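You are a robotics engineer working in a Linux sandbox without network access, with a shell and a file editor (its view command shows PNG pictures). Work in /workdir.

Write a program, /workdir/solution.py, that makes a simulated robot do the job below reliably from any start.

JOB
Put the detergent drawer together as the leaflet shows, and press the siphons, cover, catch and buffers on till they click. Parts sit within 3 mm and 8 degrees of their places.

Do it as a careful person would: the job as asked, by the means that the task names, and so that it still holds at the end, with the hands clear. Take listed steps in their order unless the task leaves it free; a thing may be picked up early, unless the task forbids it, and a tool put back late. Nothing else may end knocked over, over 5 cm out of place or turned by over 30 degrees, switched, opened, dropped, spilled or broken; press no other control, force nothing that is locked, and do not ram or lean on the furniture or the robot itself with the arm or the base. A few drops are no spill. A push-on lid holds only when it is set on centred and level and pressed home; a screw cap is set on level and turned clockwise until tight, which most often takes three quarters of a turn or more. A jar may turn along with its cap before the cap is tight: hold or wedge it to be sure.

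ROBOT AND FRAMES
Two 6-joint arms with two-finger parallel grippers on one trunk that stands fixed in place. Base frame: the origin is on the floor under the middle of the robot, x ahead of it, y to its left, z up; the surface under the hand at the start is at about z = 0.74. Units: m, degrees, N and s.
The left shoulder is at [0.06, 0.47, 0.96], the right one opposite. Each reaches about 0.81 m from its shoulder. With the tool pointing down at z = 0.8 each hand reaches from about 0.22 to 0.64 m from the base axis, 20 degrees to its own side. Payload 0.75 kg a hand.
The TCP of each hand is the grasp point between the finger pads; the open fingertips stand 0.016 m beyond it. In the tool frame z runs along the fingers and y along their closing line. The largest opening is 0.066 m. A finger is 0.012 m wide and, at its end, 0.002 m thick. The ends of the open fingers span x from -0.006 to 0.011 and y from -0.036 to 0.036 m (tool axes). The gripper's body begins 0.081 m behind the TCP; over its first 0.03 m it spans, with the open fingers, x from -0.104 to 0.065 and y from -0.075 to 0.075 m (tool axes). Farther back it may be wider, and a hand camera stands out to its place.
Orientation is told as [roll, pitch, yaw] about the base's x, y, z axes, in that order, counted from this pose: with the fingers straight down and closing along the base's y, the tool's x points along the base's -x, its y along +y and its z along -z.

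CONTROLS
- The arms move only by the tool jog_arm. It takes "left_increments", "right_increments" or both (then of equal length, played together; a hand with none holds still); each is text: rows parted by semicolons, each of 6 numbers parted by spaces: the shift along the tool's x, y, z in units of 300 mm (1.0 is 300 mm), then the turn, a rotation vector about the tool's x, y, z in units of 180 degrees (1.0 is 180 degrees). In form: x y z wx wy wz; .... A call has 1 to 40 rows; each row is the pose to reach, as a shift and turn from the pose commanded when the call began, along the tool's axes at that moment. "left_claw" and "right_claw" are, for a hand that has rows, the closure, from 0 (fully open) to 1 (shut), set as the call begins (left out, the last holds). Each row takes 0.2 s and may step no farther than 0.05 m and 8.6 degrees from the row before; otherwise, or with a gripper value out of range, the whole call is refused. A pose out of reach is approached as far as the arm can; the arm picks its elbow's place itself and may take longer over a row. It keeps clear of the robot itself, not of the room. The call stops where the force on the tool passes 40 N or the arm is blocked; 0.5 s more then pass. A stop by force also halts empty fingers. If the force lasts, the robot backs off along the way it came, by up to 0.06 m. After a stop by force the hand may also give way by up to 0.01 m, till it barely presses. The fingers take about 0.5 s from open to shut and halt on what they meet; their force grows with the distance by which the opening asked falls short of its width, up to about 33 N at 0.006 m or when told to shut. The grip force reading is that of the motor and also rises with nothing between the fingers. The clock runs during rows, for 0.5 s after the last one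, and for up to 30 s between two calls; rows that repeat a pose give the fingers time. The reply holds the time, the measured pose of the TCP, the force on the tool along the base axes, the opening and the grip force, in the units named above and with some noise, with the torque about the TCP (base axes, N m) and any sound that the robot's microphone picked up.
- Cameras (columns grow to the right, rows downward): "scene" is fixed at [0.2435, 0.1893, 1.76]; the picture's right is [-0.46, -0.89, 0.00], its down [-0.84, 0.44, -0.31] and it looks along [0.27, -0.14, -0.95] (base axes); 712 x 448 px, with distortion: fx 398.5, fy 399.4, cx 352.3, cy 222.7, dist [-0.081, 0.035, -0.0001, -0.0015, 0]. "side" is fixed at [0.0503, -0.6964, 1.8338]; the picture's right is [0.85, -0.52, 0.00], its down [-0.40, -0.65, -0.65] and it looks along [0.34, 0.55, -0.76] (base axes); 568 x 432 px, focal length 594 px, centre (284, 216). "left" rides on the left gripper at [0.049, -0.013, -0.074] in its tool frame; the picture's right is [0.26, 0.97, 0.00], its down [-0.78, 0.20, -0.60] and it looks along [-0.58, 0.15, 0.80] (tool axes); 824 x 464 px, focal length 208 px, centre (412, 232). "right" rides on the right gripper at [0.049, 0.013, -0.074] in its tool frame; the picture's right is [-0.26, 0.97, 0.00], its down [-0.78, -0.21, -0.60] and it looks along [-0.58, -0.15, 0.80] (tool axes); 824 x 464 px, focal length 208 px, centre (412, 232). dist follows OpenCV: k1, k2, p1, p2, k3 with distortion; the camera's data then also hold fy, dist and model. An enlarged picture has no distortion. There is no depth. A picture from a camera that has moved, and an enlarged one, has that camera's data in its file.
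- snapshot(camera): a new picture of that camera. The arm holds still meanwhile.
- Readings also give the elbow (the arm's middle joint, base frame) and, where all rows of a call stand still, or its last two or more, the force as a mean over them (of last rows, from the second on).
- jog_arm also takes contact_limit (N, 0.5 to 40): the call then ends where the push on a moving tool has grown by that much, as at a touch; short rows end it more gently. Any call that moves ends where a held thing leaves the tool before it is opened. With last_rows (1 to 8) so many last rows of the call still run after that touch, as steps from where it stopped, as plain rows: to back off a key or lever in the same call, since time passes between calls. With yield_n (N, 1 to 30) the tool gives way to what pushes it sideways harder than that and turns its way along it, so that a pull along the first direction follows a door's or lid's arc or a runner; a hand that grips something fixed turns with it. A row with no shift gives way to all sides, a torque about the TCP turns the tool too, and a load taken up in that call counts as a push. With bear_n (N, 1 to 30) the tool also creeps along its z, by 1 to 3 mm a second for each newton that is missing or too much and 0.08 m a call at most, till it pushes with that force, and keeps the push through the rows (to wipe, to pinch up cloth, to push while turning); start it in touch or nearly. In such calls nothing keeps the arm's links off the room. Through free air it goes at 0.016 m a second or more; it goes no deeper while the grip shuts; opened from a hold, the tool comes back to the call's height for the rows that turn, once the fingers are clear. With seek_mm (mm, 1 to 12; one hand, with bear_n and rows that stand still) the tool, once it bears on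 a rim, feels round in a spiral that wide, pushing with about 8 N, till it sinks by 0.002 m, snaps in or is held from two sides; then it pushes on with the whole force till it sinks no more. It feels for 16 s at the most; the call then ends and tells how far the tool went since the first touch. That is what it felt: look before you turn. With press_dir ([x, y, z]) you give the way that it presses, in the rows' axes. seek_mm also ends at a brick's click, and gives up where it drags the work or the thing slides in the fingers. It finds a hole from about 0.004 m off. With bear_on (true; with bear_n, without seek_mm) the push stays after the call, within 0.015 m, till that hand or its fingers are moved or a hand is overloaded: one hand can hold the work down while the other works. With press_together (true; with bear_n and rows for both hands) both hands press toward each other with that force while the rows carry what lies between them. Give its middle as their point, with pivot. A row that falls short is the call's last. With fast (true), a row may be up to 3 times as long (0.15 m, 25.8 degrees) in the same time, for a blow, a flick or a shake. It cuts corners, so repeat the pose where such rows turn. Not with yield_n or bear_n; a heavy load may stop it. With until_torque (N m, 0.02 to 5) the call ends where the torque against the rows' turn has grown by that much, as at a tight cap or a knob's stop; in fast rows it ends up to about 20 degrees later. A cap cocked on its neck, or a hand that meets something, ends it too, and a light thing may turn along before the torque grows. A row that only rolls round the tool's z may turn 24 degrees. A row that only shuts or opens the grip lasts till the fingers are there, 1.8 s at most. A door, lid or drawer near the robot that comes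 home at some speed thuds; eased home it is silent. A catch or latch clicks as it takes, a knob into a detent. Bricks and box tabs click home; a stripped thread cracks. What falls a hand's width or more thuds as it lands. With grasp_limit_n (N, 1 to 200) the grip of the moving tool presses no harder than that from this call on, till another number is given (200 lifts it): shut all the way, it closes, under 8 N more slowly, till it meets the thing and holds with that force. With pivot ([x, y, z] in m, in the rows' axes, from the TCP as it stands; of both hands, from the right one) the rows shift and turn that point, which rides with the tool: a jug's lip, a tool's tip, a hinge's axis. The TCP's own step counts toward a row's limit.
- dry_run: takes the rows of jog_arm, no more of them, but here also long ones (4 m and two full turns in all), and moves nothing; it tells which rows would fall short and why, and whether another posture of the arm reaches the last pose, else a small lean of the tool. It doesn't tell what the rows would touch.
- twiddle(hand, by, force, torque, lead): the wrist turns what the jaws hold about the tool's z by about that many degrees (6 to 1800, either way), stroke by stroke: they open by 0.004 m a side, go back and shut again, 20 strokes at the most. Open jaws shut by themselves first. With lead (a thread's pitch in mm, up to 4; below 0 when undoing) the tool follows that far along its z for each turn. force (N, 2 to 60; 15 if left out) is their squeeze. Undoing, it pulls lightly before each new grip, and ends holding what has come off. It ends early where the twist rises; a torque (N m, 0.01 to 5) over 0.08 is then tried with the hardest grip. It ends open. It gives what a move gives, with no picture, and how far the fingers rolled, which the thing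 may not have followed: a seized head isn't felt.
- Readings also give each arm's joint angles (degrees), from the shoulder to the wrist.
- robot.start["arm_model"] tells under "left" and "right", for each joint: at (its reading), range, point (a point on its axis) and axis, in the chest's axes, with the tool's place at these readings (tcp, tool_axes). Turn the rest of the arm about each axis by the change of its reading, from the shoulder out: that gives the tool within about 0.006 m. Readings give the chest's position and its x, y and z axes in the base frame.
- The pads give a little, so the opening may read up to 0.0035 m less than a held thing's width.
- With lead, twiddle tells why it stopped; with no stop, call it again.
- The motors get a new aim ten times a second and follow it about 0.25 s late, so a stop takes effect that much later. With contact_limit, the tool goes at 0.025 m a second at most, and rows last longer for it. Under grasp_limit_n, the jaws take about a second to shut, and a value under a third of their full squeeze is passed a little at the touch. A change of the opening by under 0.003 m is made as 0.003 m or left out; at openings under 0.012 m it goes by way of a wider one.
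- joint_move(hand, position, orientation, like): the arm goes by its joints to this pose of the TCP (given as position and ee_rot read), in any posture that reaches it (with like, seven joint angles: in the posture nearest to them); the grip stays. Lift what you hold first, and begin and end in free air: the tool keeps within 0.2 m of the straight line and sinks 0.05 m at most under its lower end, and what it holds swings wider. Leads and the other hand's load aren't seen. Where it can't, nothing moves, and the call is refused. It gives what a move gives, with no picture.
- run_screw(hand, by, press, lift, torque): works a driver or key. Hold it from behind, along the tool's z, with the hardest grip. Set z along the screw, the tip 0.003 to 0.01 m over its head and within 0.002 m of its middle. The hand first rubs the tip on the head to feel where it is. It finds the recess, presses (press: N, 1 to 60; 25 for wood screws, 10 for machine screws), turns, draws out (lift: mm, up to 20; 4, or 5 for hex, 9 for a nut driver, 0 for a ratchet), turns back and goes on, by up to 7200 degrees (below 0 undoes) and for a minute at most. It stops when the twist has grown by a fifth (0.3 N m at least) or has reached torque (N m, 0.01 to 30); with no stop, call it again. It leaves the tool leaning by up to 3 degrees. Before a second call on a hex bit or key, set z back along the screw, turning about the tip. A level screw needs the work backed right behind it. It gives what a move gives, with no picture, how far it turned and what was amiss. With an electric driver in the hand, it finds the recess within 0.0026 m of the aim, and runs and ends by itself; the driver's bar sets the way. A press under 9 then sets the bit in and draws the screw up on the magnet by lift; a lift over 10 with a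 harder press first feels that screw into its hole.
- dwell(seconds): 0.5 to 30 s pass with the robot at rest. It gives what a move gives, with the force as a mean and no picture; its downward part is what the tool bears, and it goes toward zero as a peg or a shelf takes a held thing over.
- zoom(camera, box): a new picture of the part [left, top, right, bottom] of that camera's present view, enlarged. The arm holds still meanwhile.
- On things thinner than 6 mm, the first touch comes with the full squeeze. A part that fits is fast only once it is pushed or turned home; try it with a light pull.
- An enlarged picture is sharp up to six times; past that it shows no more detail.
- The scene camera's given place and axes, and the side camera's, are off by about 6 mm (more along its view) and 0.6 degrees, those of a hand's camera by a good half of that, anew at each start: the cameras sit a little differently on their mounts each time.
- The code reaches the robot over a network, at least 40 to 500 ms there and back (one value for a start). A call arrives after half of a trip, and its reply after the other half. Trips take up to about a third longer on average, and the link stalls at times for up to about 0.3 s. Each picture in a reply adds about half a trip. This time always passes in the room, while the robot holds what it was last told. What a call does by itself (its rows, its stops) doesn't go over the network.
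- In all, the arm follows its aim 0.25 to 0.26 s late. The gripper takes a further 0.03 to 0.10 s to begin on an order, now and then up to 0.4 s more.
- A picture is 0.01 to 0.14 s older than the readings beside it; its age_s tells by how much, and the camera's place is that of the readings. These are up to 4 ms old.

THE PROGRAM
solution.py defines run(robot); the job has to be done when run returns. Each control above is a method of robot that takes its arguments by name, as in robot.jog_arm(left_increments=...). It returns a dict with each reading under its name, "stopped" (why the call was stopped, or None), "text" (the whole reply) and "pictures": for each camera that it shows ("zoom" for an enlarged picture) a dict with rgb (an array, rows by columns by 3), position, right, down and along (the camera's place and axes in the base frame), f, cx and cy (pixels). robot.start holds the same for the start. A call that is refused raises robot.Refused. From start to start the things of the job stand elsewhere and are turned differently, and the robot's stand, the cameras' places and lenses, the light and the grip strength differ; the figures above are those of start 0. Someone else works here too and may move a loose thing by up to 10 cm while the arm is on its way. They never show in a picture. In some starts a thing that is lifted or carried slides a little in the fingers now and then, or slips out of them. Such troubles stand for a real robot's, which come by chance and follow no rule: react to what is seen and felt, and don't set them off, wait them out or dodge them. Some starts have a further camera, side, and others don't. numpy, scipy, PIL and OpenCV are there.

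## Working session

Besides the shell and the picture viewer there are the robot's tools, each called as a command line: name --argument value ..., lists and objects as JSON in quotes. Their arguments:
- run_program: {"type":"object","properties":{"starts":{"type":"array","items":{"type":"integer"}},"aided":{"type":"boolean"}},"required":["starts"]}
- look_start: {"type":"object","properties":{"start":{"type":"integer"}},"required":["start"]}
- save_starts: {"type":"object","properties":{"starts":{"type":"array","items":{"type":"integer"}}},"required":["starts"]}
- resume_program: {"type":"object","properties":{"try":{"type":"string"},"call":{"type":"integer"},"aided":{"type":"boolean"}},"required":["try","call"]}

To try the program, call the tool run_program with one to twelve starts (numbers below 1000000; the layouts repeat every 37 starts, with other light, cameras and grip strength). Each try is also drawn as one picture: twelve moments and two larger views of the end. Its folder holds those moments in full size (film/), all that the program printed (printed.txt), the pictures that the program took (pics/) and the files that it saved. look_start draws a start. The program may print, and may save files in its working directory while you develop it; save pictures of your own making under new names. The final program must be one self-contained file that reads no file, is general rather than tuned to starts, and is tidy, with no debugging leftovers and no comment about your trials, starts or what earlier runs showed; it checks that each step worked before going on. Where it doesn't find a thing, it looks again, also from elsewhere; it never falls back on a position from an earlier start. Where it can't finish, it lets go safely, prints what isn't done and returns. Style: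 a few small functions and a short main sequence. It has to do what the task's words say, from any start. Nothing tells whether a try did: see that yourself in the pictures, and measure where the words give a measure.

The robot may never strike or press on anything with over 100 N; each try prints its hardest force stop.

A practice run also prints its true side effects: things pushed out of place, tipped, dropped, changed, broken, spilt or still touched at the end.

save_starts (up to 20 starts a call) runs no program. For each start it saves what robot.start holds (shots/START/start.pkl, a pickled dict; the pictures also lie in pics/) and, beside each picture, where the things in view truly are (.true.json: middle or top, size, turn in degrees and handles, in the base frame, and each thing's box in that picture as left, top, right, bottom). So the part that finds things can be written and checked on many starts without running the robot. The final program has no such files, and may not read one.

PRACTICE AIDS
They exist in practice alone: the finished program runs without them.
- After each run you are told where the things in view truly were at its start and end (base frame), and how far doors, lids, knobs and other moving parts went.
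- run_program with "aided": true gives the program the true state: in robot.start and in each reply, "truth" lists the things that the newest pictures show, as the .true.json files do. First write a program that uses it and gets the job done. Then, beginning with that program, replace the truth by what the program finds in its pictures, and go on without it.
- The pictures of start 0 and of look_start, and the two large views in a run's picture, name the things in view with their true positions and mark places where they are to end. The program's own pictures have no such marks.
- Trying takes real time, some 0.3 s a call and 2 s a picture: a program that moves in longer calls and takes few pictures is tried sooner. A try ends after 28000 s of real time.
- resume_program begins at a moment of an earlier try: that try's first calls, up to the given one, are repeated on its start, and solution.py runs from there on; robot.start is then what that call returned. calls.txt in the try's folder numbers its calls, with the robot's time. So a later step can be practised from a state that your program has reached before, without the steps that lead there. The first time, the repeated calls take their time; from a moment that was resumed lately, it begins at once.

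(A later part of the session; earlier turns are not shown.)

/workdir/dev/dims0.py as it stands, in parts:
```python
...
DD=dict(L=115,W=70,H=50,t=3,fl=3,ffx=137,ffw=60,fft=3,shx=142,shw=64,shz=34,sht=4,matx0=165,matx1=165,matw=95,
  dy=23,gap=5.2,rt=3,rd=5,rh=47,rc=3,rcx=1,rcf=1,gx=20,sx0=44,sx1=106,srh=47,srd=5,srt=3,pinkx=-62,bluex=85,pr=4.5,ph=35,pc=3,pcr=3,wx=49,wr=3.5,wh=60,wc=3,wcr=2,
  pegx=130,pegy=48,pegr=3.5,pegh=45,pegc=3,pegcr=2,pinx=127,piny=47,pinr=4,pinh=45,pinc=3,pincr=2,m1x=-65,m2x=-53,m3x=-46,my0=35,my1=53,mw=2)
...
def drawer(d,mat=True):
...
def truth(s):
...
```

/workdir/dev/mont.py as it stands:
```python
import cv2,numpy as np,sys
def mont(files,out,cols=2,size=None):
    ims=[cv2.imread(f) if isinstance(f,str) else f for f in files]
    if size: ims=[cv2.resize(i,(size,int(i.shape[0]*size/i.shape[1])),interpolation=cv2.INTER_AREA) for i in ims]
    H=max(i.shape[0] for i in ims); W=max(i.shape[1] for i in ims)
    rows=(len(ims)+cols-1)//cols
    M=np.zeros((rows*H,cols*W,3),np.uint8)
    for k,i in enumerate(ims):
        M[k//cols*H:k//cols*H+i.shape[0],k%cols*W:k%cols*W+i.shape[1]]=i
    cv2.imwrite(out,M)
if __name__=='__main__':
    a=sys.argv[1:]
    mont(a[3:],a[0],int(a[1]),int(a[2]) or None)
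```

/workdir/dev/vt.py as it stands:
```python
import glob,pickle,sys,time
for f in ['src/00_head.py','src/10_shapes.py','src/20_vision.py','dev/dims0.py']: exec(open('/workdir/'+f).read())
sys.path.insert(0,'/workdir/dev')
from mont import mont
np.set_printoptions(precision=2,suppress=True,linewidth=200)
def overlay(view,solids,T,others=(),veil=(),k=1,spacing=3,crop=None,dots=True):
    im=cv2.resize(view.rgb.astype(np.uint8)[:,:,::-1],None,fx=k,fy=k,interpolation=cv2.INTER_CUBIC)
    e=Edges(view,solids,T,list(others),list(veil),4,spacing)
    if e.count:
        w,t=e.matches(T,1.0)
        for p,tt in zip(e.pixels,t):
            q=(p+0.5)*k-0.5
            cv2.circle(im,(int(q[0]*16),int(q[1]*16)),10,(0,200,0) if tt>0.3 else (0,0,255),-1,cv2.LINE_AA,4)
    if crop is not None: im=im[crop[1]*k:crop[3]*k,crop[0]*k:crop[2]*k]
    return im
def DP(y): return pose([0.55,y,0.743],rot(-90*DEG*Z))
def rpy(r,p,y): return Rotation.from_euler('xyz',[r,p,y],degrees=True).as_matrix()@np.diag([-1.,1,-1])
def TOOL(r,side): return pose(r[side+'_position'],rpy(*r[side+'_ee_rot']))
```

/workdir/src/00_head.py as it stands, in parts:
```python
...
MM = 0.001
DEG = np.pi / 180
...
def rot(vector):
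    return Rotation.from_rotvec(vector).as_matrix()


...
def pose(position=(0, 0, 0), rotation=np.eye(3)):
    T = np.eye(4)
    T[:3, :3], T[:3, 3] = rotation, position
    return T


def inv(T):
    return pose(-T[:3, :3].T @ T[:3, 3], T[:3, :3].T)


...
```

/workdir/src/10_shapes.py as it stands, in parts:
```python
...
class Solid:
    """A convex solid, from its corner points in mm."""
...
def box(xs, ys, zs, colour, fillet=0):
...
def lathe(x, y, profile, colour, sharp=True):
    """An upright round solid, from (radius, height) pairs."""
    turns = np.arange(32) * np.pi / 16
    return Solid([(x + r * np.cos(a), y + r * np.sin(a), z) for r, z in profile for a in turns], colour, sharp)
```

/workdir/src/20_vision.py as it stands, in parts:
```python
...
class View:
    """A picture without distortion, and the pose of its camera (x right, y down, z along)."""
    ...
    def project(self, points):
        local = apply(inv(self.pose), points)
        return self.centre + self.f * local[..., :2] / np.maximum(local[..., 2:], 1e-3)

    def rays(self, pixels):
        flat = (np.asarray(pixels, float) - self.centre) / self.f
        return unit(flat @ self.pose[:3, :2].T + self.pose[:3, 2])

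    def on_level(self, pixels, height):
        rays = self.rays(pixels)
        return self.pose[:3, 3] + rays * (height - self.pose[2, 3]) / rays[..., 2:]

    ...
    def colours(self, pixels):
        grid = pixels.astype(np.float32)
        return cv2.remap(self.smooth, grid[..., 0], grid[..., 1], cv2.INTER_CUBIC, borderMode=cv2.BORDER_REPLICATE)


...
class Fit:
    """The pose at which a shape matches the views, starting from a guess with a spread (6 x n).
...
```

run_program --starts '[0,1,2,3,4,5,6,7,8,9,10,11]'

```text
start 0: the program ran to its end; ended at 5 s after 5 calls; force stops 0; side effects: none; picture: runs/016_start0/film.png
truly, at the start (base frame, m): long divider middle [0.498, 0.311, 0.768], turned 2.0 degrees; long divider middle [0.5, 0.263, 0.768], turned 2.0 degrees; liquid gate middle [0.67, -0.213, 0.776], turned -85.0 degrees; prewash baffle middle [0.718, -0.208, 0.776], turned -85.0 degrees; powder sieve middle [0.634, -0.297, 0.771], turned -103.0 degrees; drawer front middle [0.596, 0.38, 0.77], turned -91.0 degrees; blue siphon middle [0.567, -0.186, 0.76], turned -105.0 degrees; pink siphon middle [0.53, -0.186, 0.76], turned -81.0 degrees; softener cover middle [0.551, -0.31, 0.749], turned -112.0 degrees; rubber buffer middle [0.416, -0.087, 0.748], turned -101.0 degrees; rubber buffer middle [0.483, -0.246, 0.748], turned -79.0 degrees; release catch middle [0.423, -0.254, 0.749], turned -89.0 degrees; divider holder middle [0.499, 0.289, 0.748], turned -88.0 degrees; detergent drawer middle [0.55, 0.018, 0.773], turned -90.0 degrees; gate holder middle [0.694, -0.211, 0.748], turned -85.0 degrees
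truly, at the end (base frame, m): long divider middle [0.498, 0.311, 0.768], turned 2.0 degrees; long divider middle [0.5, 0.263, 0.768], turned 2.0 degrees; liquid gate middle [0.67, -0.213, 0.776], turned -85.0 degrees; prewash baffle middle [0.718, -0.208, 0.776], turned -85.0 degrees; powder sieve middle [0.634, -0.297, 0.771], turned -103.0 degrees; drawer front middle [0.596, 0.38, 0.77], turned -91.0 degrees; blue siphon middle [0.567, -0.186, 0.76], turned -105.0 degrees; pink siphon middle [0.53, -0.186, 0.76], turned -81.0 degrees; softener cover middle [0.551, -0.31, 0.749], turned -112.0 degrees; rubber buffer middle [0.416, -0.087, 0.748], turned -101.0 degrees; rubber buffer middle [0.483, -0.246, 0.748], turned -79.0 degrees; release catch middle [0.423, -0.254, 0.749], turned -89.0 degrees
all [405. 316.] (449, 712, 3) 548
r [235. 217.] (449, 712, 3) 804
l [256. 254.] (449, 712, 3) 688
real 5.091613054275513

start 1: the program ran to its end; ended at 5 s after 5 calls; force stops 0; side effects: none; picture: runs/016_start1/film.png
truly, at the start (base frame, m): long divider middle [0.529, 0.188, 0.768], turned 3.0 degrees; long divider middle [0.532, 0.14, 0.768], turned 3.0 degrees; liquid gate middle [0.675, -0.268, 0.776], turned -110.0 degrees; prewash baffle middle [0.72, -0.285, 0.776], turned -110.0 degrees; powder sieve middle [0.75, -0.383, 0.771], turned -96.0 degrees; drawer front middle [0.652, 0.301, 0.77], turned -97.0 degrees; blue siphon middle [0.526, -0.273, 0.76], turned -96.0 degrees; pink siphon middle [0.532, -0.314, 0.76], turned -59.0 degrees; softener cover middle [0.571, -0.405, 0.749], turned -76.0 degrees; rubber buffer middle [0.399, -0.246, 0.748], turned -63.0 degrees; rubber buffer middle [0.389, -0.316, 0.748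], turned -121.0 degrees; release catch middle [0.478, -0.402, 0.749], turned -88.0 degrees; detergent drawer middle [0.55, -0.082, 0.773], turned -90.0 degrees; divider holder middle [0.531, 0.166, 0.748], turned -87.0 degrees; gate holder middle [0.697, -0.276, 0.748], turned -110.0 degrees
truly, at the end (base frame, m): long divider middle [0.529, 0.188, 0.768], turned 3.0 degrees; long divider middle [0.532, 0.14, 0.768], turned 3.0 degrees; liquid gate middle [0.675, -0.268, 0.776], turned -110.0 degrees; prewash baffle middle [0.72, -0.285, 0.776], turned -110.0 degrees; powder sieve middle [0.75, -0.383, 0.771], turned -96.0 degrees; drawer front middle [0.652, 0.301, 0.77], turned -97.0 degrees; blue siphon middle [0.526, -0.273, 0.76], turned -96.0 degrees; pink siphon middle [0.532, -0.314, 0.76], turned -59.0 degrees; softener cover middle [0.571, -0.405, 0.749], turned -76.0 degrees; rubber buffer middle [0.399, -0.246, 0.748], turned -63.0 degrees; rubber buffer middle [0.389, -0.316, 0.748], turned -121.0 degrees; release catch middle [0.478, -0.402, 0.749], turned -88.0 degrees
all [282. 403.] (449, 712, 3) 466
r [243. 240.] (449, 712, 3) 786
l [222. 215.] (449, 712, 3) 872
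real 4.925145149230957

start 2: the program ran to its end; ended at 6 s after 5 calls; force stops 0; side effects: none; picture: runs/016_start2/film.png
truly, at the start (base frame, m): long divider middle [0.555, 0.275, 0.768], turned 1.0 degrees; long divider middle [0.556, 0.227, 0.768], turned 1.0 degrees; liquid gate middle [0.653, -0.196, 0.776], turned -89.0 degrees; prewash baffle middle [0.701, -0.194, 0.776], turned -89.0 degrees; powder sieve middle [0.646, -0.324, 0.771], turned -78.0 degrees; drawer front middle [0.467, 0.345, 0.77], turned -97.0 degrees; blue siphon middle [0.595, -0.212, 0.76], turned -127.0 degrees; pink siphon middle [0.525, -0.192, 0.76], turned -112.0 degrees; softener cover middle [0.542, -0.328, 0.749], turned -96.0 degrees; rubber buffer middle [0.414, -0.118, 0.748], turned -58.0 degrees; rubber buffer middle [0.448, -0.182, 0.748], turned -110.0 degrees; release catch middle [0.412, -0.226, 0.749], turned -76.0 degrees; detergent drawer middle [0.55, 0.018, 0.773], turned -90.0 degrees; divider holder middle [0.555, 0.253, 0.748], turned -89.0 degrees; gate holder middle [0.677, -0.195, 0.748], turned -89.0 degrees
truly, at the end (base frame, m): long divider middle [0.555, 0.275, 0.768], turned 1.0 degrees; long divider middle [0.556, 0.227, 0.768], turned 1.0 degrees; liquid gate middle [0.653, -0.196, 0.776], turned -89.0 degrees; prewash baffle middle [0.701, -0.194, 0.776], turned -89.0 degrees; powder sieve middle [0.646, -0.324, 0.771], turned -78.0 degrees; drawer front middle [0.467, 0.345, 0.77], turned -97.0 degrees; blue siphon middle [0.595, -0.212, 0.76], turned -127.0 degrees; pink siphon middle [0.525, -0.192, 0.76], turned -112.0 degrees; softener cover middle [0.542, -0.328, 0.749], turned -96.0 degrees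; rubber buffer middle [0.414, -0.118, 0.748], turned -58.0 degrees; rubber buffer middle [0.448, -0.182, 0.748], turned -110.0 degrees; release catch middle [0.412, -0.226, 0.749], turned -76.0 degrees
all [356. 405.] (449, 712, 3) 446
r [243. 219.] (449, 712, 3) 836
l [282. 273.] (449, 712, 3) 662
real 5.394276142120361

start 3: the program ran to its end; ended at 5 s after 5 calls; force stops 0; side effects: none; picture: runs/016_start3/film.png
truly, at the start (base frame, m): long divider middle [0.541, 0.298, 0.768], turned -8.0 degrees; long divider middle [0.535, 0.251, 0.768], turned -8.0 degrees; liquid gate middle [0.641, -0.191, 0.776], turned -94.0 degrees; prewash baffle middle [0.689, -0.195, 0.776], turned -94.0 degrees; powder sieve middle [0.641, -0.336, 0.771], turned -112.0 degrees; drawer front middle [0.612, 0.414, 0.77], turned -81.0 degrees; blue siphon middle [0.556, -0.182, 0.76], turned -110.0 degrees; pink siphon middle [0.593, -0.233, 0.76], turned -76.0 degrees; softener cover middle [0.557, -0.312, 0.749], turned -84.0 degrees; rubber buffer middle [0.462, -0.192, 0.748], turned -105.0 degrees; rubber buffer middle [0.458, -0.273, 0.748], turned -128.0 degrees; release catch middle [0.484, -0.319, 0.749], turned -68.0 degrees; detergent drawer middle [0.55, 0.018, 0.773], turned -90.0 degrees; divider holder middle [0.538, 0.277, 0.748], turned -98.0 degrees
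truly, at the end (base frame, m): long divider middle [0.541, 0.298, 0.768], turned -8.0 degrees; long divider middle [0.535, 0.251, 0.768], turned -8.0 degrees; liquid gate middle [0.641, -0.191, 0.776], turned -94.0 degrees; prewash baffle middle [0.689, -0.195, 0.776], turned -94.0 degrees; powder sieve middle [0.641, -0.336, 0.771], turned -112.0 degrees; drawer front middle [0.612, 0.414, 0.77], turned -81.0 degrees; blue siphon middle [0.556, -0.182, 0.76], turned -110.0 degrees; pink siphon middle [0.593, -0.233, 0.76], turned -76.0 degrees; softener cover middle [0.557, -0.312, 0.749], turned -84.0 degrees; rubber buffer middle [0.462, -0.192, 0.748], turned -105.0 degrees; rubber buffer middle [0.458, -0.273, 0.748], turned -128.0 degrees; release catch middle [0.484, -0.319, 0.749], turned -68.0 degrees
all [546. 342.] (449, 712, 3) 710
r [309. 274.] (449, 712, 3) 898
l [321. 286.] (449, 712, 3) 861
real 5.082399845123291

start 4: the program ran to its end; ended at 5 s after 5 calls; force stops 0; side effects: none; picture: runs/016_start4/film.png
truly, at the start (base frame, m): long divider middle [0.507, 0.186, 0.768], turned 12.0 degrees; long divider middle [0.517, 0.139, 0.768], turned 12.0 degrees; liquid gate middle [0.683, -0.29, 0.776], turned -57.0 degrees; prewash baffle middle [0.723, -0.264, 0.776], turned -57.0 degrees; powder sieve middle [0.685, -0.394, 0.771], turned -56.0 degrees; drawer front middle [0.466, 0.298, 0.77], turned -68.0 degrees; blue siphon middle [0.558, -0.293, 0.76], turned -81.0 degrees; pink siphon middle [0.445, -0.36, 0.76], turned -113.0 degrees; softener cover middle [0.605, -0.353, 0.749], turned -89.0 degrees; rubber buffer middle [0.386, -0.262, 0.748], turned -120.0 degrees; rubber buffer middle [0.532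, -0.339, 0.748], turned -112.0 degrees; release catch middle [0.43, -0.407, 0.749], turned -101.0 degrees; divider holder middle [0.512, 0.165, 0.748], turned -78.0 degrees; detergent drawer middle [0.55, -0.082, 0.773], turned -90.0 degrees; gate holder middle [0.703, -0.277, 0.748], turned -57.0 degrees
truly, at the end (base frame, m): long divider middle [0.507, 0.186, 0.768], turned 12.0 degrees; long divider middle [0.517, 0.139, 0.768], turned 12.0 degrees; liquid gate middle [0.683, -0.29, 0.776], turned -57.0 degrees; prewash baffle middle [0.723, -0.264, 0.776], turned -57.0 degrees; powder sieve middle [0.685, -0.394, 0.771], turned -56.0 degrees; drawer front middle [0.466, 0.298, 0.77], turned -68.0 degrees; blue siphon middle [0.558, -0.293, 0.76], turned -81.0 degrees; pink siphon middle [0.445, -0.36, 0.76], turned -113.0 degrees; softener cover middle [0.605, -0.353, 0.749], turned -89.0 degrees; rubber buffer middle [0.386, -0.262, 0.748], turned -120.0 degrees; rubber buffer middle [0.532, -0.339, 0.748], turned -112.0 degrees; release catch middle [0.43, -0.407, 0.749], turned -101.0 degrees
all [340. 378.] (449, 712, 3) 480
r [230. 204.] (449, 712, 3) 904
l [273. 252.] (449, 712, 3) 720
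real 4.979912281036377

start 5: the program ran to its end; ended at 5 s after 5 calls; force stops 0; side effects: none; picture: runs/016_start5/film.png
truly, at the start (base frame, m): long divider middle [0.578, 0.282, 0.768], turned -6.0 degrees; long divider middle [0.573, 0.234, 0.768], turned -6.0 degrees; liquid gate middle [0.648, -0.202, 0.776], turned -92.0 degrees; prewash baffle middle [0.695, -0.203, 0.776], turned -92.0 degrees; powder sieve middle [0.64, -0.307, 0.771], turned -98.0 degrees; drawer front middle [0.593, 0.406, 0.77], turned -73.0 degrees; blue siphon middle [0.595, -0.211, 0.76], turned -70.0 degrees; pink siphon middle [0.598, -0.173, 0.76], turned -87.0 degrees; softener cover middle [0.545, -0.325, 0.749], turned -103.0 degrees; rubber buffer middle [0.546, -0.18, 0.748], turned -125.0 degrees; rubber buffer middle [0.465, -0.266, 0.748], turned -62.0 degrees; release catch middle [0.356, -0.167, 0.749], turned -105.0 degrees; detergent drawer middle [0.55, 0.018, 0.773], turned -90.0 degrees; divider holder middle [0.575, 0.261, 0.748], turned -96.0 degrees
truly, at the end (base frame, m): long divider middle [0.578, 0.282, 0.768], turned -6.0 degrees; long divider middle [0.573, 0.234, 0.768], turned -6.0 degrees; liquid gate middle [0.648, -0.202, 0.776], turned -92.0 degrees; prewash baffle middle [0.695, -0.203, 0.776], turned -92.0 degrees; powder sieve middle [0.64, -0.307, 0.771], turned -98.0 degrees; drawer front middle [0.593, 0.406, 0.77], turned -73.0 degrees; blue siphon middle [0.595, -0.211, 0.76], turned -70.0 degrees; pink siphon middle [0.598, -0.173, 0.76], turned -87.0 degrees; softener cover middle [0.545, -0.325, 0.749], turned -103.0 degrees; rubber buffer middle [0.546, -0.18, 0.748], turned -125.0 degrees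; rubber buffer middle [0.465, -0.266, 0.748], turned -62.0 degrees; release catch middle [0.356, -0.167, 0.749], turned -105.0 degrees
all [561. 266.] (449, 712, 3) 694
r [270. 257.] (449, 712, 3) 956
l [299. 256.] (449, 712, 3) 966
real 4.947369813919067

start 6: the program ran to its end; ended at 5 s after 5 calls; force stops 0; side effects: none; picture: runs/016_start6/film.png
truly, at the start (base frame, m): long divider middle [0.53, 0.194, 0.768], turned 14.0 degrees; long divider middle [0.542, 0.147, 0.768], turned 14.0 degrees; liquid gate middle [0.676, -0.31, 0.776], turned -97.0 degrees; prewash baffle middle [0.724, -0.317, 0.776], turned -97.0 degrees; powder sieve middle [0.717, -0.405, 0.771], turned -85.0 degrees; drawer front middle [0.608, 0.311, 0.77], turned -103.0 degrees; blue siphon middle [0.424, -0.265, 0.76], turned -71.0 degrees; pink siphon middle [0.561, -0.368, 0.76], turned -89.0 degrees; softener cover middle [0.629, -0.414, 0.749], turned -73.0 degrees; rubber buffer middle [0.574, -0.312, 0.748], turned -60.0 degrees; rubber buffer middle [0.508, -0.323, 0.748], turned -76.0 degrees; release catch middle [0.458, -0.396, 0.749], turned -76.0 degrees; divider holder middle [0.536, 0.173, 0.748], turned -76.0 degrees; detergent drawer middle [0.55, -0.082, 0.773], turned -90.0 degrees; gate holder middle [0.7, -0.314, 0.748], turned -97.0 degrees
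truly, at the end (base frame, m): long divider middle [0.53, 0.194, 0.768], turned 14.0 degrees; long divider middle [0.542, 0.147, 0.768], turned 14.0 degrees; liquid gate middle [0.676, -0.31, 0.776], turned -97.0 degrees; prewash baffle middle [0.724, -0.317, 0.776], turned -97.0 degrees; powder sieve middle [0.717, -0.405, 0.771], turned -85.0 degrees; drawer front middle [0.608, 0.311, 0.77], turned -103.0 degrees; blue siphon middle [0.424, -0.265, 0.76], turned -71.0 degrees; pink siphon middle [0.561, -0.368, 0.76], turned -89.0 degrees; softener cover middle [0.629, -0.414, 0.749], turned -73.0 degrees; rubber buffer middle [0.574, -0.312, 0.748], turned -60.0 degrees; rubber buffer middle [0.508, -0.323, 0.748], turned -76.0 degrees; release catch middle [0.458, -0.396, 0.749], turned -76.0 degrees
all [372. 188.] (449, 712, 3) 788
r [181. 189.] (449, 712, 3) 991
l [192. 189.] (449, 712, 3) 976
real 4.787360668182373

start 7: the program ran to its end; ended at 6 s after 5 calls; force stops 0; side effects: none; picture: runs/016_start7/film.png
truly, at the start (base frame, m): long divider middle [0.47, 0.194, 0.768], turned -3.0 degrees; long divider middle [0.467, 0.146, 0.768], turned -3.0 degrees; liquid gate middle [0.62, -0.292, 0.776], turned -81.0 degrees; prewash baffle middle [0.667, -0.284, 0.776], turned -81.0 degrees; powder sieve middle [0.628, -0.381, 0.771], turned -100.0 degrees; drawer front middle [0.577, 0.302, 0.77], turned -85.0 degrees; blue siphon middle [0.692, -0.186, 0.76], turned -61.0 degrees; pink siphon middle [0.522, -0.346, 0.76], turned -91.0 degrees; softener cover middle [0.543, -0.412, 0.749], turned -103.0 degrees; rubber buffer middle [0.484, -0.277, 0.748], turned -82.0 degrees; rubber buffer middle [0.416, -0.286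, 0.748], turned -54.0 degrees; release catch middle [0.372, -0.257, 0.749], turned -80.0 degrees; detergent drawer middle [0.55, -0.082, 0.773], turned -90.0 degrees; gate holder middle [0.644, -0.288, 0.748], turned -81.0 degrees; divider holder middle [0.468, 0.172, 0.748], turned -93.0 degrees
truly, at the end (base frame, m): long divider middle [0.47, 0.194, 0.768], turned -3.0 degrees; long divider middle [0.467, 0.146, 0.768], turned -3.0 degrees; liquid gate middle [0.62, -0.292, 0.776], turned -81.0 degrees; prewash baffle middle [0.667, -0.284, 0.776], turned -81.0 degrees; powder sieve middle [0.628, -0.381, 0.771], turned -100.0 degrees; drawer front middle [0.577, 0.302, 0.77], turned -85.0 degrees; blue siphon middle [0.692, -0.186, 0.76], turned -61.0 degrees; pink siphon middle [0.522, -0.346, 0.76], turned -91.0 degrees; softener cover middle [0.543, -0.412, 0.749], turned -103.0 degrees; rubber buffer middle [0.484, -0.277, 0.748], turned -82.0 degrees; rubber buffer middle [0.416, -0.286, 0.748], turned -54.0 degrees; release catch middle [0.372, -0.257, 0.749], turned -80.0 degrees
all [518. 388.] (449, 712, 3) 566
r [307. 293.] (449, 712, 3) 760
l [335. 288.] (449, 712, 3) 762
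real 5.868736982345581

start 8: the program ran to its end; ended at 6 s after 5 calls; force stops 0; side effects: none; picture: runs/016_start8/film.png
truly, at the start (base frame, m): long divider middle [0.574, 0.302, 0.768], turned 2.0 degrees; long divider middle [0.576, 0.254, 0.768], turned 2.0 degrees; liquid gate middle [0.621, -0.22, 0.776], turned -90.0 degrees; prewash baffle middle [0.669, -0.22, 0.776], turned -90.0 degrees; powder sieve middle [0.627, -0.329, 0.771], turned -102.0 degrees; drawer front middle [0.638, 0.41, 0.77], turned -115.0 degrees; blue siphon middle [0.531, -0.172, 0.76], turned -93.0 degrees; pink siphon middle [0.544, -0.261, 0.76], turned -65.0 degrees; softener cover middle [0.545, -0.342, 0.749], turned -90.0 degrees; rubber buffer middle [0.377, -0.166, 0.748], turned -75.0 degrees; rubber buffer middle [0.417, -0.223, 0.748], turned -92.0 degrees; release catch middle [0.393, -0.304, 0.749], turned -70.0 degrees; detergent drawer middle [0.55, 0.018, 0.773], turned -90.0 degrees
truly, at the end (base frame, m): long divider middle [0.574, 0.302, 0.768], turned 2.0 degrees; long divider middle [0.576, 0.254, 0.768], turned 2.0 degrees; liquid gate middle [0.621, -0.22, 0.776], turned -90.0 degrees; prewash baffle middle [0.669, -0.22, 0.776], turned -90.0 degrees; powder sieve middle [0.627, -0.329, 0.771], turned -102.0 degrees; drawer front middle [0.638, 0.41, 0.77], turned -115.0 degrees; blue siphon middle [0.531, -0.172, 0.76], turned -93.0 degrees; pink siphon middle [0.544, -0.261, 0.76], turned -65.0 degrees; softener cover middle [0.545, -0.342, 0.749], turned -90.0 degrees; rubber buffer middle [0.377, -0.166, 0.748], turned -75.0 degrees; rubber buffer middle [0.417, -0.223, 0.748], turned -92.0 degrees; release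 catch middle [0.393, -0.304, 0.749], turned -70.0 degrees
all [401. 226.] (449, 712, 3) 839
r [208. 203.] (449, 712, 3) 1058
l [232. 196.] (449, 712, 3) 1086
real 5.384068727493286

start 9: the program ran to its end; ended at 5 s after 5 calls; force stops 0; side effects: none; picture: runs/016_start9/film.png
truly, at the start (base frame, m): long divider middle [0.549, 0.289, 0.768], turned -3.0 degrees; long divider middle [0.547, 0.241, 0.768], turned -3.0 degrees; liquid gate middle [0.646, -0.214, 0.776], turned -88.0 degrees; prewash baffle middle [0.694, -0.212, 0.776], turned -88.0 degrees; powder sieve middle [0.754, -0.299, 0.771], turned -76.0 degrees; drawer front middle [0.503, 0.413, 0.77], turned -54.0 degrees; blue siphon middle [0.532, -0.175, 0.76], turned -103.0 degrees; pink siphon middle [0.436, -0.172, 0.76], turned -117.0 degrees; softener cover middle [0.655, -0.332, 0.749], turned -69.0 degrees; rubber buffer middle [0.566, -0.228, 0.748], turned -76.0 degrees; rubber buffer middle [0.398, -0.163, 0.748], turned -101.0 degrees; release catch middle [0.464, -0.331, 0.749], turned -53.0 degrees; detergent drawer middle [0.55, 0.018, 0.773], turned -90.0 degrees; divider holder middle [0.548, 0.268, 0.748], turned -93.0 degrees; gate holder middle [0.67, -0.213, 0.748], turned -88.0 degrees
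truly, at the end (base frame, m): long divider middle [0.549, 0.289, 0.768], turned -3.0 degrees; long divider middle [0.547, 0.241, 0.768], turned -3.0 degrees; liquid gate middle [0.646, -0.214, 0.776], turned -88.0 degrees; prewash baffle middle [0.694, -0.212, 0.776], turned -88.0 degrees; powder sieve middle [0.754, -0.299, 0.771], turned -76.0 degrees; drawer front middle [0.503, 0.413, 0.77], turned -54.0 degrees; blue siphon middle [0.532, -0.175, 0.76], turned -103.0 degrees; pink siphon middle [0.436, -0.172, 0.76], turned -117.0 degrees; softener cover middle [0.655, -0.332, 0.749], turned -69.0 degrees; rubber buffer middle [0.566, -0.228, 0.748], turned -76.0 degrees; rubber buffer middle [0.398, -0.163, 0.748], turned -101.0 degrees; release catch middle [0.464, -0.331, 0.749], turned -53.0 degrees
all [537. 258.] (449, 712, 3) 726
r [270. 247.] (449, 712, 3) 995
l [283. 251.] (449, 712, 3) 987
real 6.084020614624023

start 10: the program ran to its end; ended at 5 s after 5 calls; force stops 0; side effects: none; picture: runs/016_start10/film.png
truly, at the start (base frame, m): long divider middle [0.552, 0.18, 0.768], turned -1.0 degrees; long divider middle [0.551, 0.132, 0.768], turned -1.0 degrees; liquid gate middle [0.677, -0.305, 0.776], turned -107.0 degrees; prewash baffle middle [0.723, -0.319, 0.776], turned -107.0 degrees; powder sieve middle [0.695, -0.413, 0.771], turned -104.0 degrees; drawer front middle [0.637, 0.258, 0.77], turned -106.0 degrees; blue siphon middle [0.596, -0.308, 0.76], turned -113.0 degrees; pink siphon middle [0.556, -0.305, 0.76], turned -102.0 degrees; softener cover middle [0.621, -0.434, 0.749], turned -82.0 degrees; rubber buffer middle [0.393, -0.213, 0.748], turned -86.0 degrees; rubber buffer middle [0.414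, -0.289, 0.748], turned -65.0 degrees; release catch middle [0.38, -0.346, 0.749], turned -114.0 degrees; divider holder middle [0.552, 0.158, 0.748], turned -91.0 degrees; detergent drawer middle [0.55, -0.082, 0.773], turned -90.0 degrees
truly, at the end (base frame, m): long divider middle [0.552, 0.18, 0.768], turned -1.0 degrees; long divider middle [0.551, 0.132, 0.768], turned -1.0 degrees; liquid gate middle [0.677, -0.305, 0.776], turned -107.0 degrees; prewash baffle middle [0.723, -0.319, 0.776], turned -107.0 degrees; powder sieve middle [0.695, -0.413, 0.771], turned -104.0 degrees; drawer front middle [0.637, 0.258, 0.77], turned -106.0 degrees; blue siphon middle [0.596, -0.308, 0.76], turned -113.0 degrees; pink siphon middle [0.556, -0.305, 0.76], turned -102.0 degrees; softener cover middle [0.621, -0.434, 0.749], turned -82.0 degrees; rubber buffer middle [0.393, -0.213, 0.748], turned -86.0 degrees; rubber buffer middle [0.414, -0.289, 0.748], turned -65.0 degrees; release catch middle [0.38, -0.346, 0.749], turned -114.0 degrees
all [402. 195.] (449, 712, 3) 982
r [201. 182.] (449, 712, 3) 1372
l [210. 186.] (449, 712, 3) 1337
real 5.409536838531494

start 11: the program ran to its end; ended at 6 s after 5 calls; force stops 0; side effects: none; picture: runs/016_start11/film.png
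truly, at the start (base frame, m): long divider middle [0.512, 0.286, 0.768], turned -1.0 degrees; long divider middle [0.511, 0.238, 0.768], turned -1.0 degrees; liquid gate middle [0.612, -0.205, 0.776], turned -99.0 degrees; prewash baffle middle [0.66, -0.212, 0.776], turned -99.0 degrees; powder sieve middle [0.646, -0.337, 0.771], turned -96.0 degrees; drawer front middle [0.58, 0.377, 0.77], turned -115.0 degrees; blue siphon middle [0.54, -0.2, 0.76], turned -73.0 degrees; pink siphon middle [0.524, -0.267, 0.76], turned -123.0 degrees; softener cover middle [0.57, -0.35, 0.749], turned -106.0 degrees; rubber buffer middle [0.348, -0.13, 0.748], turned -110.0 degrees; rubber buffer middle [0.447, -0.269, 0.748], turned -101.0 degrees; release catch middle [0.416, -0.164, 0.749], turned -71.0 degrees; gate holder middle [0.636, -0.209, 0.748], turned -99.0 degrees; detergent drawer middle [0.55, 0.018, 0.773], turned -90.0 degrees; divider holder middle [0.511, 0.265, 0.748], turned -91.0 degrees
truly, at the end (base frame, m): long divider middle [0.512, 0.286, 0.768], turned -1.0 degrees; long divider middle [0.511, 0.238, 0.768], turned -1.0 degrees; liquid gate middle [0.612, -0.205, 0.776], turned -99.0 degrees; prewash baffle middle [0.66, -0.212, 0.776], turned -99.0 degrees; powder sieve middle [0.646, -0.337, 0.771], turned -96.0 degrees; drawer front middle [0.58, 0.377, 0.77], turned -115.0 degrees; blue siphon middle [0.54, -0.2, 0.76], turned -73.0 degrees; pink siphon middle [0.524, -0.267, 0.76], turned -123.0 degrees; softener cover middle [0.57, -0.35, 0.749], turned -106.0 degrees; rubber buffer middle [0.348, -0.13, 0.748], turned -110.0 degrees; rubber buffer middle [0.447, -0.269, 0.748], turned -101.0 degrees; release catch middle [0.416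, -0.164, 0.749], turned -71.0 degrees
all [466. 331.] (449, 712, 3) 640
r [263. 249.] (449, 712, 3) 856
l [277. 275.] (449, 712, 3) 774
real 6.022063255310059
```

```bash
cd /workdir; ls runs | tail -13
```

```text
015_start0
016_start0
016_start1
016_start10
016_start11
016_start2
016_start3
016_start4
016_start5
016_start6
016_start7
016_start8
016_start9
```

```bash
cd /workdir && cat > dev/s1.py <<'EOF'
exec(open('dev/vt.py').read())
ims=[pickle.load(open(f'runs/016_start{s}/out.pkl','rb'))['all']['rgb'][:,:,::-1] for s in (1,3,6,7,9,10)]
cv2.imwrite('v/ov.png',np.vstack([np.hstack(ims[i:i+2]) for i in (0,2,4)]))
EOF
python3 dev/s1.py
```

```text
(no output)
```

View /workdir/v/ov.png

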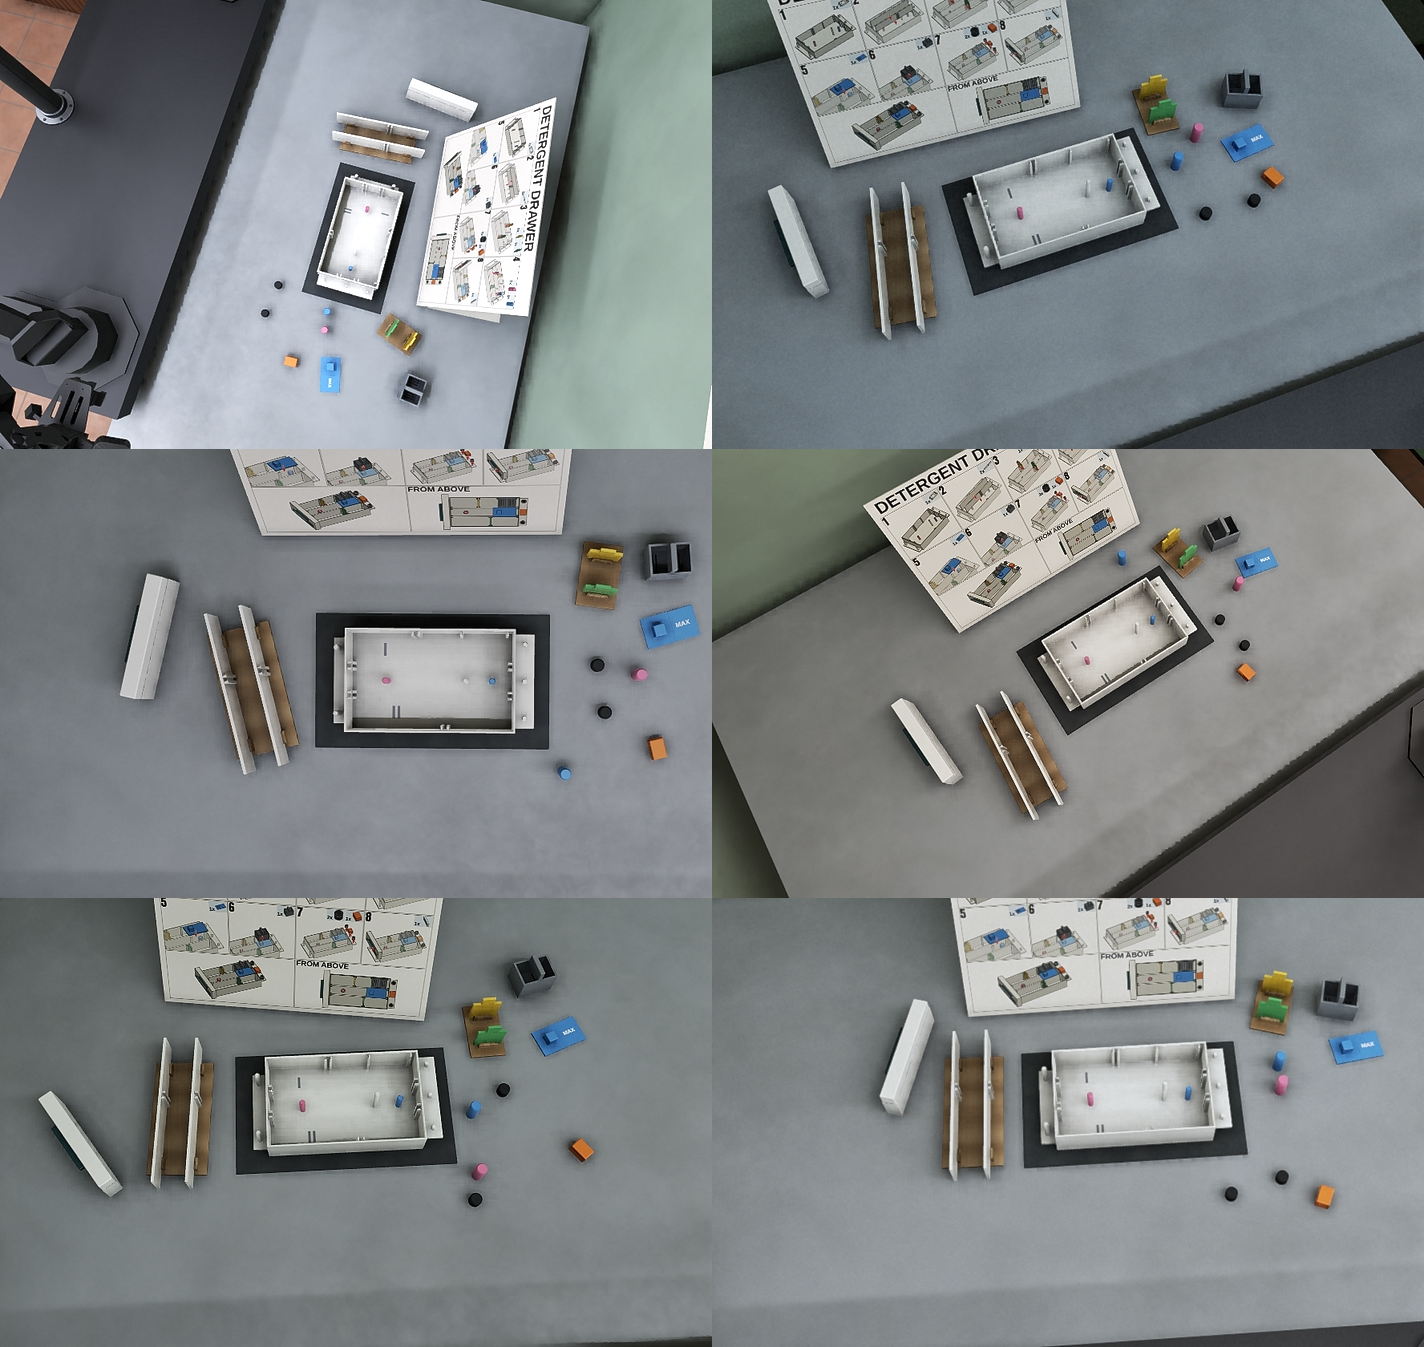

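```bash
cd /workdir && cat > dev/s2.py <<'EOF'
exec(open('dev/vt.py').read())
D={1:([(446,137),(417,304)],[(556,98),(527,316)],(363,238)),7:([(248,183),(428,74)],[(152,56)],None),3:([(120,167),(368,106)],[],None),6:([(262,86),(562,86)],[],None),9:([(165,101),(424,122)],[],None),10:([(257,118),(522,101)],[],None)}
from scipy.optimize import least_squares
for s,(b,t,_) in D.items():
    v=View(pickle.load(open(f'runs/016_start{s}/out.pkl','rb'))['all'])
    yD=[t_ for t_ in truth(s) if t_['name']=='detergent drawer'][0]['centre'][1]
    A=np.diag([.01,.01,.004,.01,.01,.01]); f=Fit([v],drawer(DD),DP(yD),A,spacing=3); v.pose=DP(yD)@inv(f.pose)@v.pose
    P=v.on_level(np.array(b,float),0.741); print(s,yD,'%.2f'%f.score,(P*1e3).round().tolist())
    for p,y in zip(t,P[:,1]):
        r=v.rays(np.array(p,float)); print('   top',(1e3*(v.pose[:3,3]+r*(y-v.pose[1,3])/r[1])).round())
EOF
python3 dev/s2.py
```

```text
1 -0.082 0.79 [[690.0, 218.0, 741.0], [721.0, -200.0, 741.0]]
   top [ 834.  218. 1016.]
   top [ 849. -200. 1050.]
7 -0.082 0.89 [[737.0, 153.0, 741.0], [744.0, -266.0, 741.0]]
   top [ 868.  153. 1025.]
3 0.018 0.88 [[733.0, 341.0, 741.0], [712.0, -77.0, 741.0]]
6 -0.082 0.85 [[753.0, 158.0, 741.0], [756.0, -263.0, 741.0]]
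9 0.018 0.88 [[753.0, 295.0, 741.0], [694.0, -122.0, 741.0]]
10 -0.082 0.84 [[717.0, 162.0, 741.0], [720.0, -257.0, 741.0]]
```

```bash
cd /workdir
cat > src/30_things.py <<'EOF'

# ---------------------------------------------------------------- the things of the job (mm)

GREY, WHITE, DARK, BLACK = (140, 143, 146), (228, 228, 224), (48, 50, 53), (28, 28, 28)
PINK, BLUE, GREEN, YELLOW = (225, 100, 155), (65, 145, 220), (80, 185, 105), (220, 190, 50)
ORANGE, STEEL, TEAL, WOOD = (245, 140, 50), (125, 129, 134), (25, 70, 72), (150, 112, 72)
TABLE = 0.74
SIDES = (-1, 1)


class Thing:
    """Something on the table. Its origin is the middle of its underside, which rests at base mm."""

    def __init__(self, name, solids, turns=1, base=0):
        self.name, self.solids, self.turns, self.base = name, solids, turns, base * MM
        self.corners = np.concatenate([solid.corners for solid in solids])
        self.radius = np.linalg.norm(self.corners[:, :2], axis=1).max()
        self.height = self.corners[:, 2].max()
        self.pose = None


class Part(Thing):
    """A thing with a seat (x, y, z, yaw) in the drawer, whose guides it meets at the height entry.

    turns is the number of its turns about z that look alike, 0 if it is round.
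    A grip is (x, y, z) of the pinch, the yaw of the closing line, and the width there.
    """

    def __init__(self, name, solids, turns, seat, entry, grips, base=0, clicks=False):
        super().__init__(name, solids, turns, base)
        self.seat = pose(np.array(seat[:3]) * MM, rot(seat[3] * DEG * Z))
        self.entry, self.grips, self.clicks = (entry - seat[2]) * MM, grips, clicks
        self.seated = False


def rib(middle, span, bottom, top, across=False):
    """A guide rib with a roof-like top, thin along x (or along y, if across)."""
    section = [(middle + side * half, z) for side in SIDES for half, z in ((1.75, bottom), (1.75, top - 1.5), (0.55, top))]
    return Solid([(v, u, z) if across else (u, v, z) for u, z in section for v in span], WHITE)


def post(x, y, radius, bottom, top, chamfer, colour=WHITE):
    return lathe(x, y, [(radius, bottom), (radius, top - chamfer[1]), (radius - chamfer[0], top)], colour)


def drawer_shape():
    """x points to the drawer's rear, y to its far side."""
    solids = [box((-115, 115), (-70, 70), (0, 4), WHITE), box((-138, -114), (-60, 60), (0, 4.3), WHITE),
              box((114, 141), (-64, 64), (31.4, 35.8), WHITE),
              post(-62, 0, 4.3, 4, 38, (1.1, 2), PINK), post(84, 0, 4.3, 4, 38, (1.1, 2), BLUE),
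              post(48, 0, 3.5, 4, 60, (0.9, 1.5))]
    for s in SIDES:
        solids += [box((-115, 115), (s * 70, s * 67.4), (0, 50), WHITE), box((s * 115, s * 112.4), (-70, 70), (0, 50), WHITE),
                   post(-128, s * 45, 4, 4.3, 43.5, (2.2, 3.5)), rib(73 + s * 31.4, (61, 67.4), 4, 48)]
        solids += [rib(-s * 20 + t * 4.1, (s * 61, s * 67.4), 4, 48) for t in SIDES]
        solids += [rib(t * 20 + u * 4.1, (s * 106, s * 112.4), 4, 48, True) for t in SIDES for u in SIDES]
    solids += [post(128, y, 3.5, 35.8, 46, (0.9, 1.6)) for y in (-50, 0, 50)]
    return solids + [box((x - 1.8, x + 1.8), (s * 35, s * 53), (4, 4.1), (100, 105, 112))
                     for x, s in ((-66, 1), (-53.7, -1), (-46.3, -1))]


def holder_shape(half, slots, clips):
    """A board with slots along x, each between pairs of clips."""
    return [box((-half[0], half[0]), (-half[1], half[1]), (0, 5), WOOD)] + [
        box(clip, (slot + s * 2.45, slot + s * 7), (1, 16), WOOD) for slot in slots for clip in clips for s in SIDES]


def divider(name, y, yaw):
    solids = [box((-111.5, 111.5), (-2, 2), (0, 46), WHITE)] + [rib(20 + s * 4.15, (-7, 0), 0, 43.5) for s in SIDES]
    grips = [(x, 0, 38, 90, 4) for x in (0, -20, -40, 45, -60, 62)]
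    return Part(name, solids, 1, (0, y, 4, yaw), 48, grips, base=5)


def gate(name, colour, x, y):
    solids = [box((-22, 22), (-2, 2), (0, 46), colour), box((-10, 10), (-2, 2), (45, 62), colour)]
    return Part(name, solids, 2, (x, y, 4, 90), 48, [(0, 0, 57, 90, 4), (0, 0, 57.5, 0, 20)], base=5)


def siphon(name, colour, x):
    return Part(name, [post(0, 0, 8, 0, 40, (1.2, 2), colour)], 0, (x, 0, 4, 0), 38, [(0, 0, 35, 0, 16)], clicks=True)


def buffer(name, y):
    return Part(name, [post(0, 0, 9, 0, 16, (1.5, 3), BLACK)], 0, (128, y, 36, 0), 46, [(0, 0, 11.5, 0, 18)], clicks=True)


def parts_in_order():
    """The parts in the order of the leaflet."""
    cover = [box((-38, 38), (-22, 22), (0, 2.5), BLUE), box((-26, -10), (-8, 8), (1, 18), BLUE)]
    sieve = [box((-29, 29), (-21.5, 21.5), (0, 43), STEEL), box((-4, 4), (-18, 18), (2, 61), STEEL),
             box((-25.8, 25.8), (-18.3, 18.3), (2, 43.05), DARK)]
    front = [box((-11, 11), (-84, 84), (0, 60), WHITE), box((-21, -11), (-40, 40), (39, 47), TEAL),
             box((-11.2, -10), (-66, 66), (12, 30), TEAL)]
    catch = [box((-10, 10), (-14, 14), (0, 17), ORANGE, fillet=1.5)]
    return [divider('far divider', 20, 180), divider('near divider', -20, 0),
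            gate('green gate', GREEN, 20, -44.5), gate('yellow baffle', YELLOW, -20, 44.5),
            siphon('pink siphon', PINK, -62), siphon('blue siphon', BLUE, 84),
            Part('cover', cover, 1, (48, 0, 50, 0), 60, [(-18, 0, 14, yaw, 16) for yaw in (0, 90)], clicks=True),
            Part('sieve', sieve, 2, (73, 44.5, 4, 0), 50, [(0, 0, 56, 0, 8)]),
            buffer('far buffer', 50), buffer('near buffer', -50),
            Part('catch', catch, 2, (128, 0, 36, 0), 46, [(0, 0, 12, 90, 28)], clicks=True),
            Part('front', front, 1, (-128, 0, 4, 0), 44, [(0, y, 58, 0, 22) for y in (0, -20, 20, -40, 40)])]


class World:
    """All things, each with the pose at which it was last seen."""

    def __init__(self):
        self.drawer = Thing('drawer', drawer_shape(), base=3)
        self.mat = Thing('mat', [box((-164.7, 164.7), (-94.7, 94.7), (0, 3), DARK)], 2)
        self.holders = [Thing('divider holder', holder_shape((90, 45), (-24, 24), ((-84, -66), (66, 84))), 2),
                        Thing('gate holder', holder_shape((28, 45), (-24, 24), ((-15, 15),)), 2)]
        self.leaflet = Thing('leaflet', [Solid([(x, y, z) for x, z in ((-70, 0), (65, 290), (70, 0)) for y in (-210, 210)], WHITE)])
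        self.parts = parts_in_order()
        self.things = [self.drawer, self.mat, self.leaflet] + self.parts + self.holders

    def others(self, *left_out):
        """Solids and poses of the things whose places are known."""
        return [(t.solids, t.pose) for t in self.things if t.pose is not None and t not in left_out]
EOF
cat > dev/s3.py <<'EOF'
exec(open('dev/vt.py').read())
# colours relative to the table
for s in range(12):
    v=View(pickle.load(open(f'runs/016_start{s}/out.pkl','rb'))['all']); T=truth(s)
    yD=[t_ for t_ in T if t_['name']=='detergent drawer'][0]['centre'][1]
    A=np.diag([.01,.01,.004,.01,.01,.01]); f=Fit([v],drawer(DD),DP(yD),A,spacing=3); v.pose=DP(yD)@inv(f.pose)@v.pose
    out=[]
    for n in ('pink siphon','blue siphon','liquid gate','prewash baffle','release catch','rubber buffer','drawer front','powder sieve','divider holder'):
        t=[t for t in T if t['name']==n][0]; c=np.array(t['centre'],float)
        if n=='divider holder': c[2]=0.745
        ring=np.array([c*[1,1,0]+[0.08*np.cos(a),0.08*np.sin(a),0.74] for a in np.arange(40)*np.pi/20])
        bg=np.median(v.colours(v.project(ring)[None])[0],0); col=v.colours(v.project(c)[None,None])[0,0]
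        if n=='pink siphon': out.append('bg %d,%d,%d'%tuple(bg))
        out.append('%3d,%3d,%3d'%tuple(col/bg*100))
    print(s,' | '.join(out))
EOF
python3 dev/s3.py
```

```text
0 bg 153,164,172 |  82, 40, 54 |  23, 46, 71 |  53, 95, 55 | 113, 88, 24 | 146, 88, 40 |  24, 25, 25 | 199,187,180 |  19, 20, 20 |  74, 62, 44
1 bg 186,194,207 | 135, 92,108 |  64, 99,119 |  67, 97, 61 | 103, 82, 25 | 132, 91, 51 |  29, 29, 31 | 174,164,154 |  73, 74, 75 |  68, 55, 43
2 bg 150,156,170 |  79, 38, 52 |  25, 50, 80 |  54, 92, 55 | 109, 85, 25 | 145, 90, 45 |  26, 26, 27 | 176,168,158 |  14, 16, 16 |  89, 78, 64
3 bg 104,120,129 | 101, 44, 61 |  30, 58, 88 |  44, 90, 49 | 108, 82, 19 | 158, 86, 36 |  21, 22, 23 | 200,190,179 |  19, 20, 22 |  69, 54, 36
4 bg 158,166,170 |  74, 35, 48 |  27, 48, 71 |  80,111, 70 | 136,112, 54 | 139, 85, 43 |  23, 23, 23 | 176,171,166 |  11, 10, 11 |  72, 57, 39
5 bg 158,161,159 | 100, 49, 67 |  42, 64,114 |  48, 93, 53 | 101, 79, 21 | 142, 86, 38 |  24, 24, 24 | 179,174,172 |  20, 21, 21 |  73, 58, 40
6 bg 139,143,150 | 142, 88,108 |  74,108,132 |  65, 95, 58 | 118, 95, 31 | 139, 89, 48 |  26, 27, 27 | 187,179,173 |  32, 32, 31 |  77, 60, 44
7 bg 149,149,150 |  92, 44, 58 |  28, 57, 90 |  61,101, 65 | 119, 94, 28 | 146, 90, 42 |  26, 26, 26 | 185,183,181 |  20, 22, 21 |  72, 59, 41
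8 bg 115,122,135 | 157, 81,103 |  48, 87,126 |  50, 97, 55 | 108, 82, 21 | 158, 86, 34 |  22, 22, 23 | 181,171,166 |  94, 95, 96 |  62, 48, 33
9 bg 126,132,133 | 112, 54, 73 |  29, 59, 92 |  48, 93, 51 | 120, 91, 24 | 150, 81, 32 |  21, 21, 21 | 191,184,179 |  18, 19, 19 |  70, 53, 36
10 bg 155,161,165 | 109, 57, 75 |  32, 59, 89 |  42, 87, 49 | 101, 77, 20 | 144, 90, 37 |  26, 26, 26 | 184,179,177 |  35, 36, 35 |  82, 66, 45
11 bg 167,161,154 |  90, 45, 59 |  29, 56, 84 |  50, 89, 51 | 106, 81, 22 | 146, 89, 39 |  26, 27, 26 | 200,196,198 |  20, 22, 21 |  74, 57, 40
```

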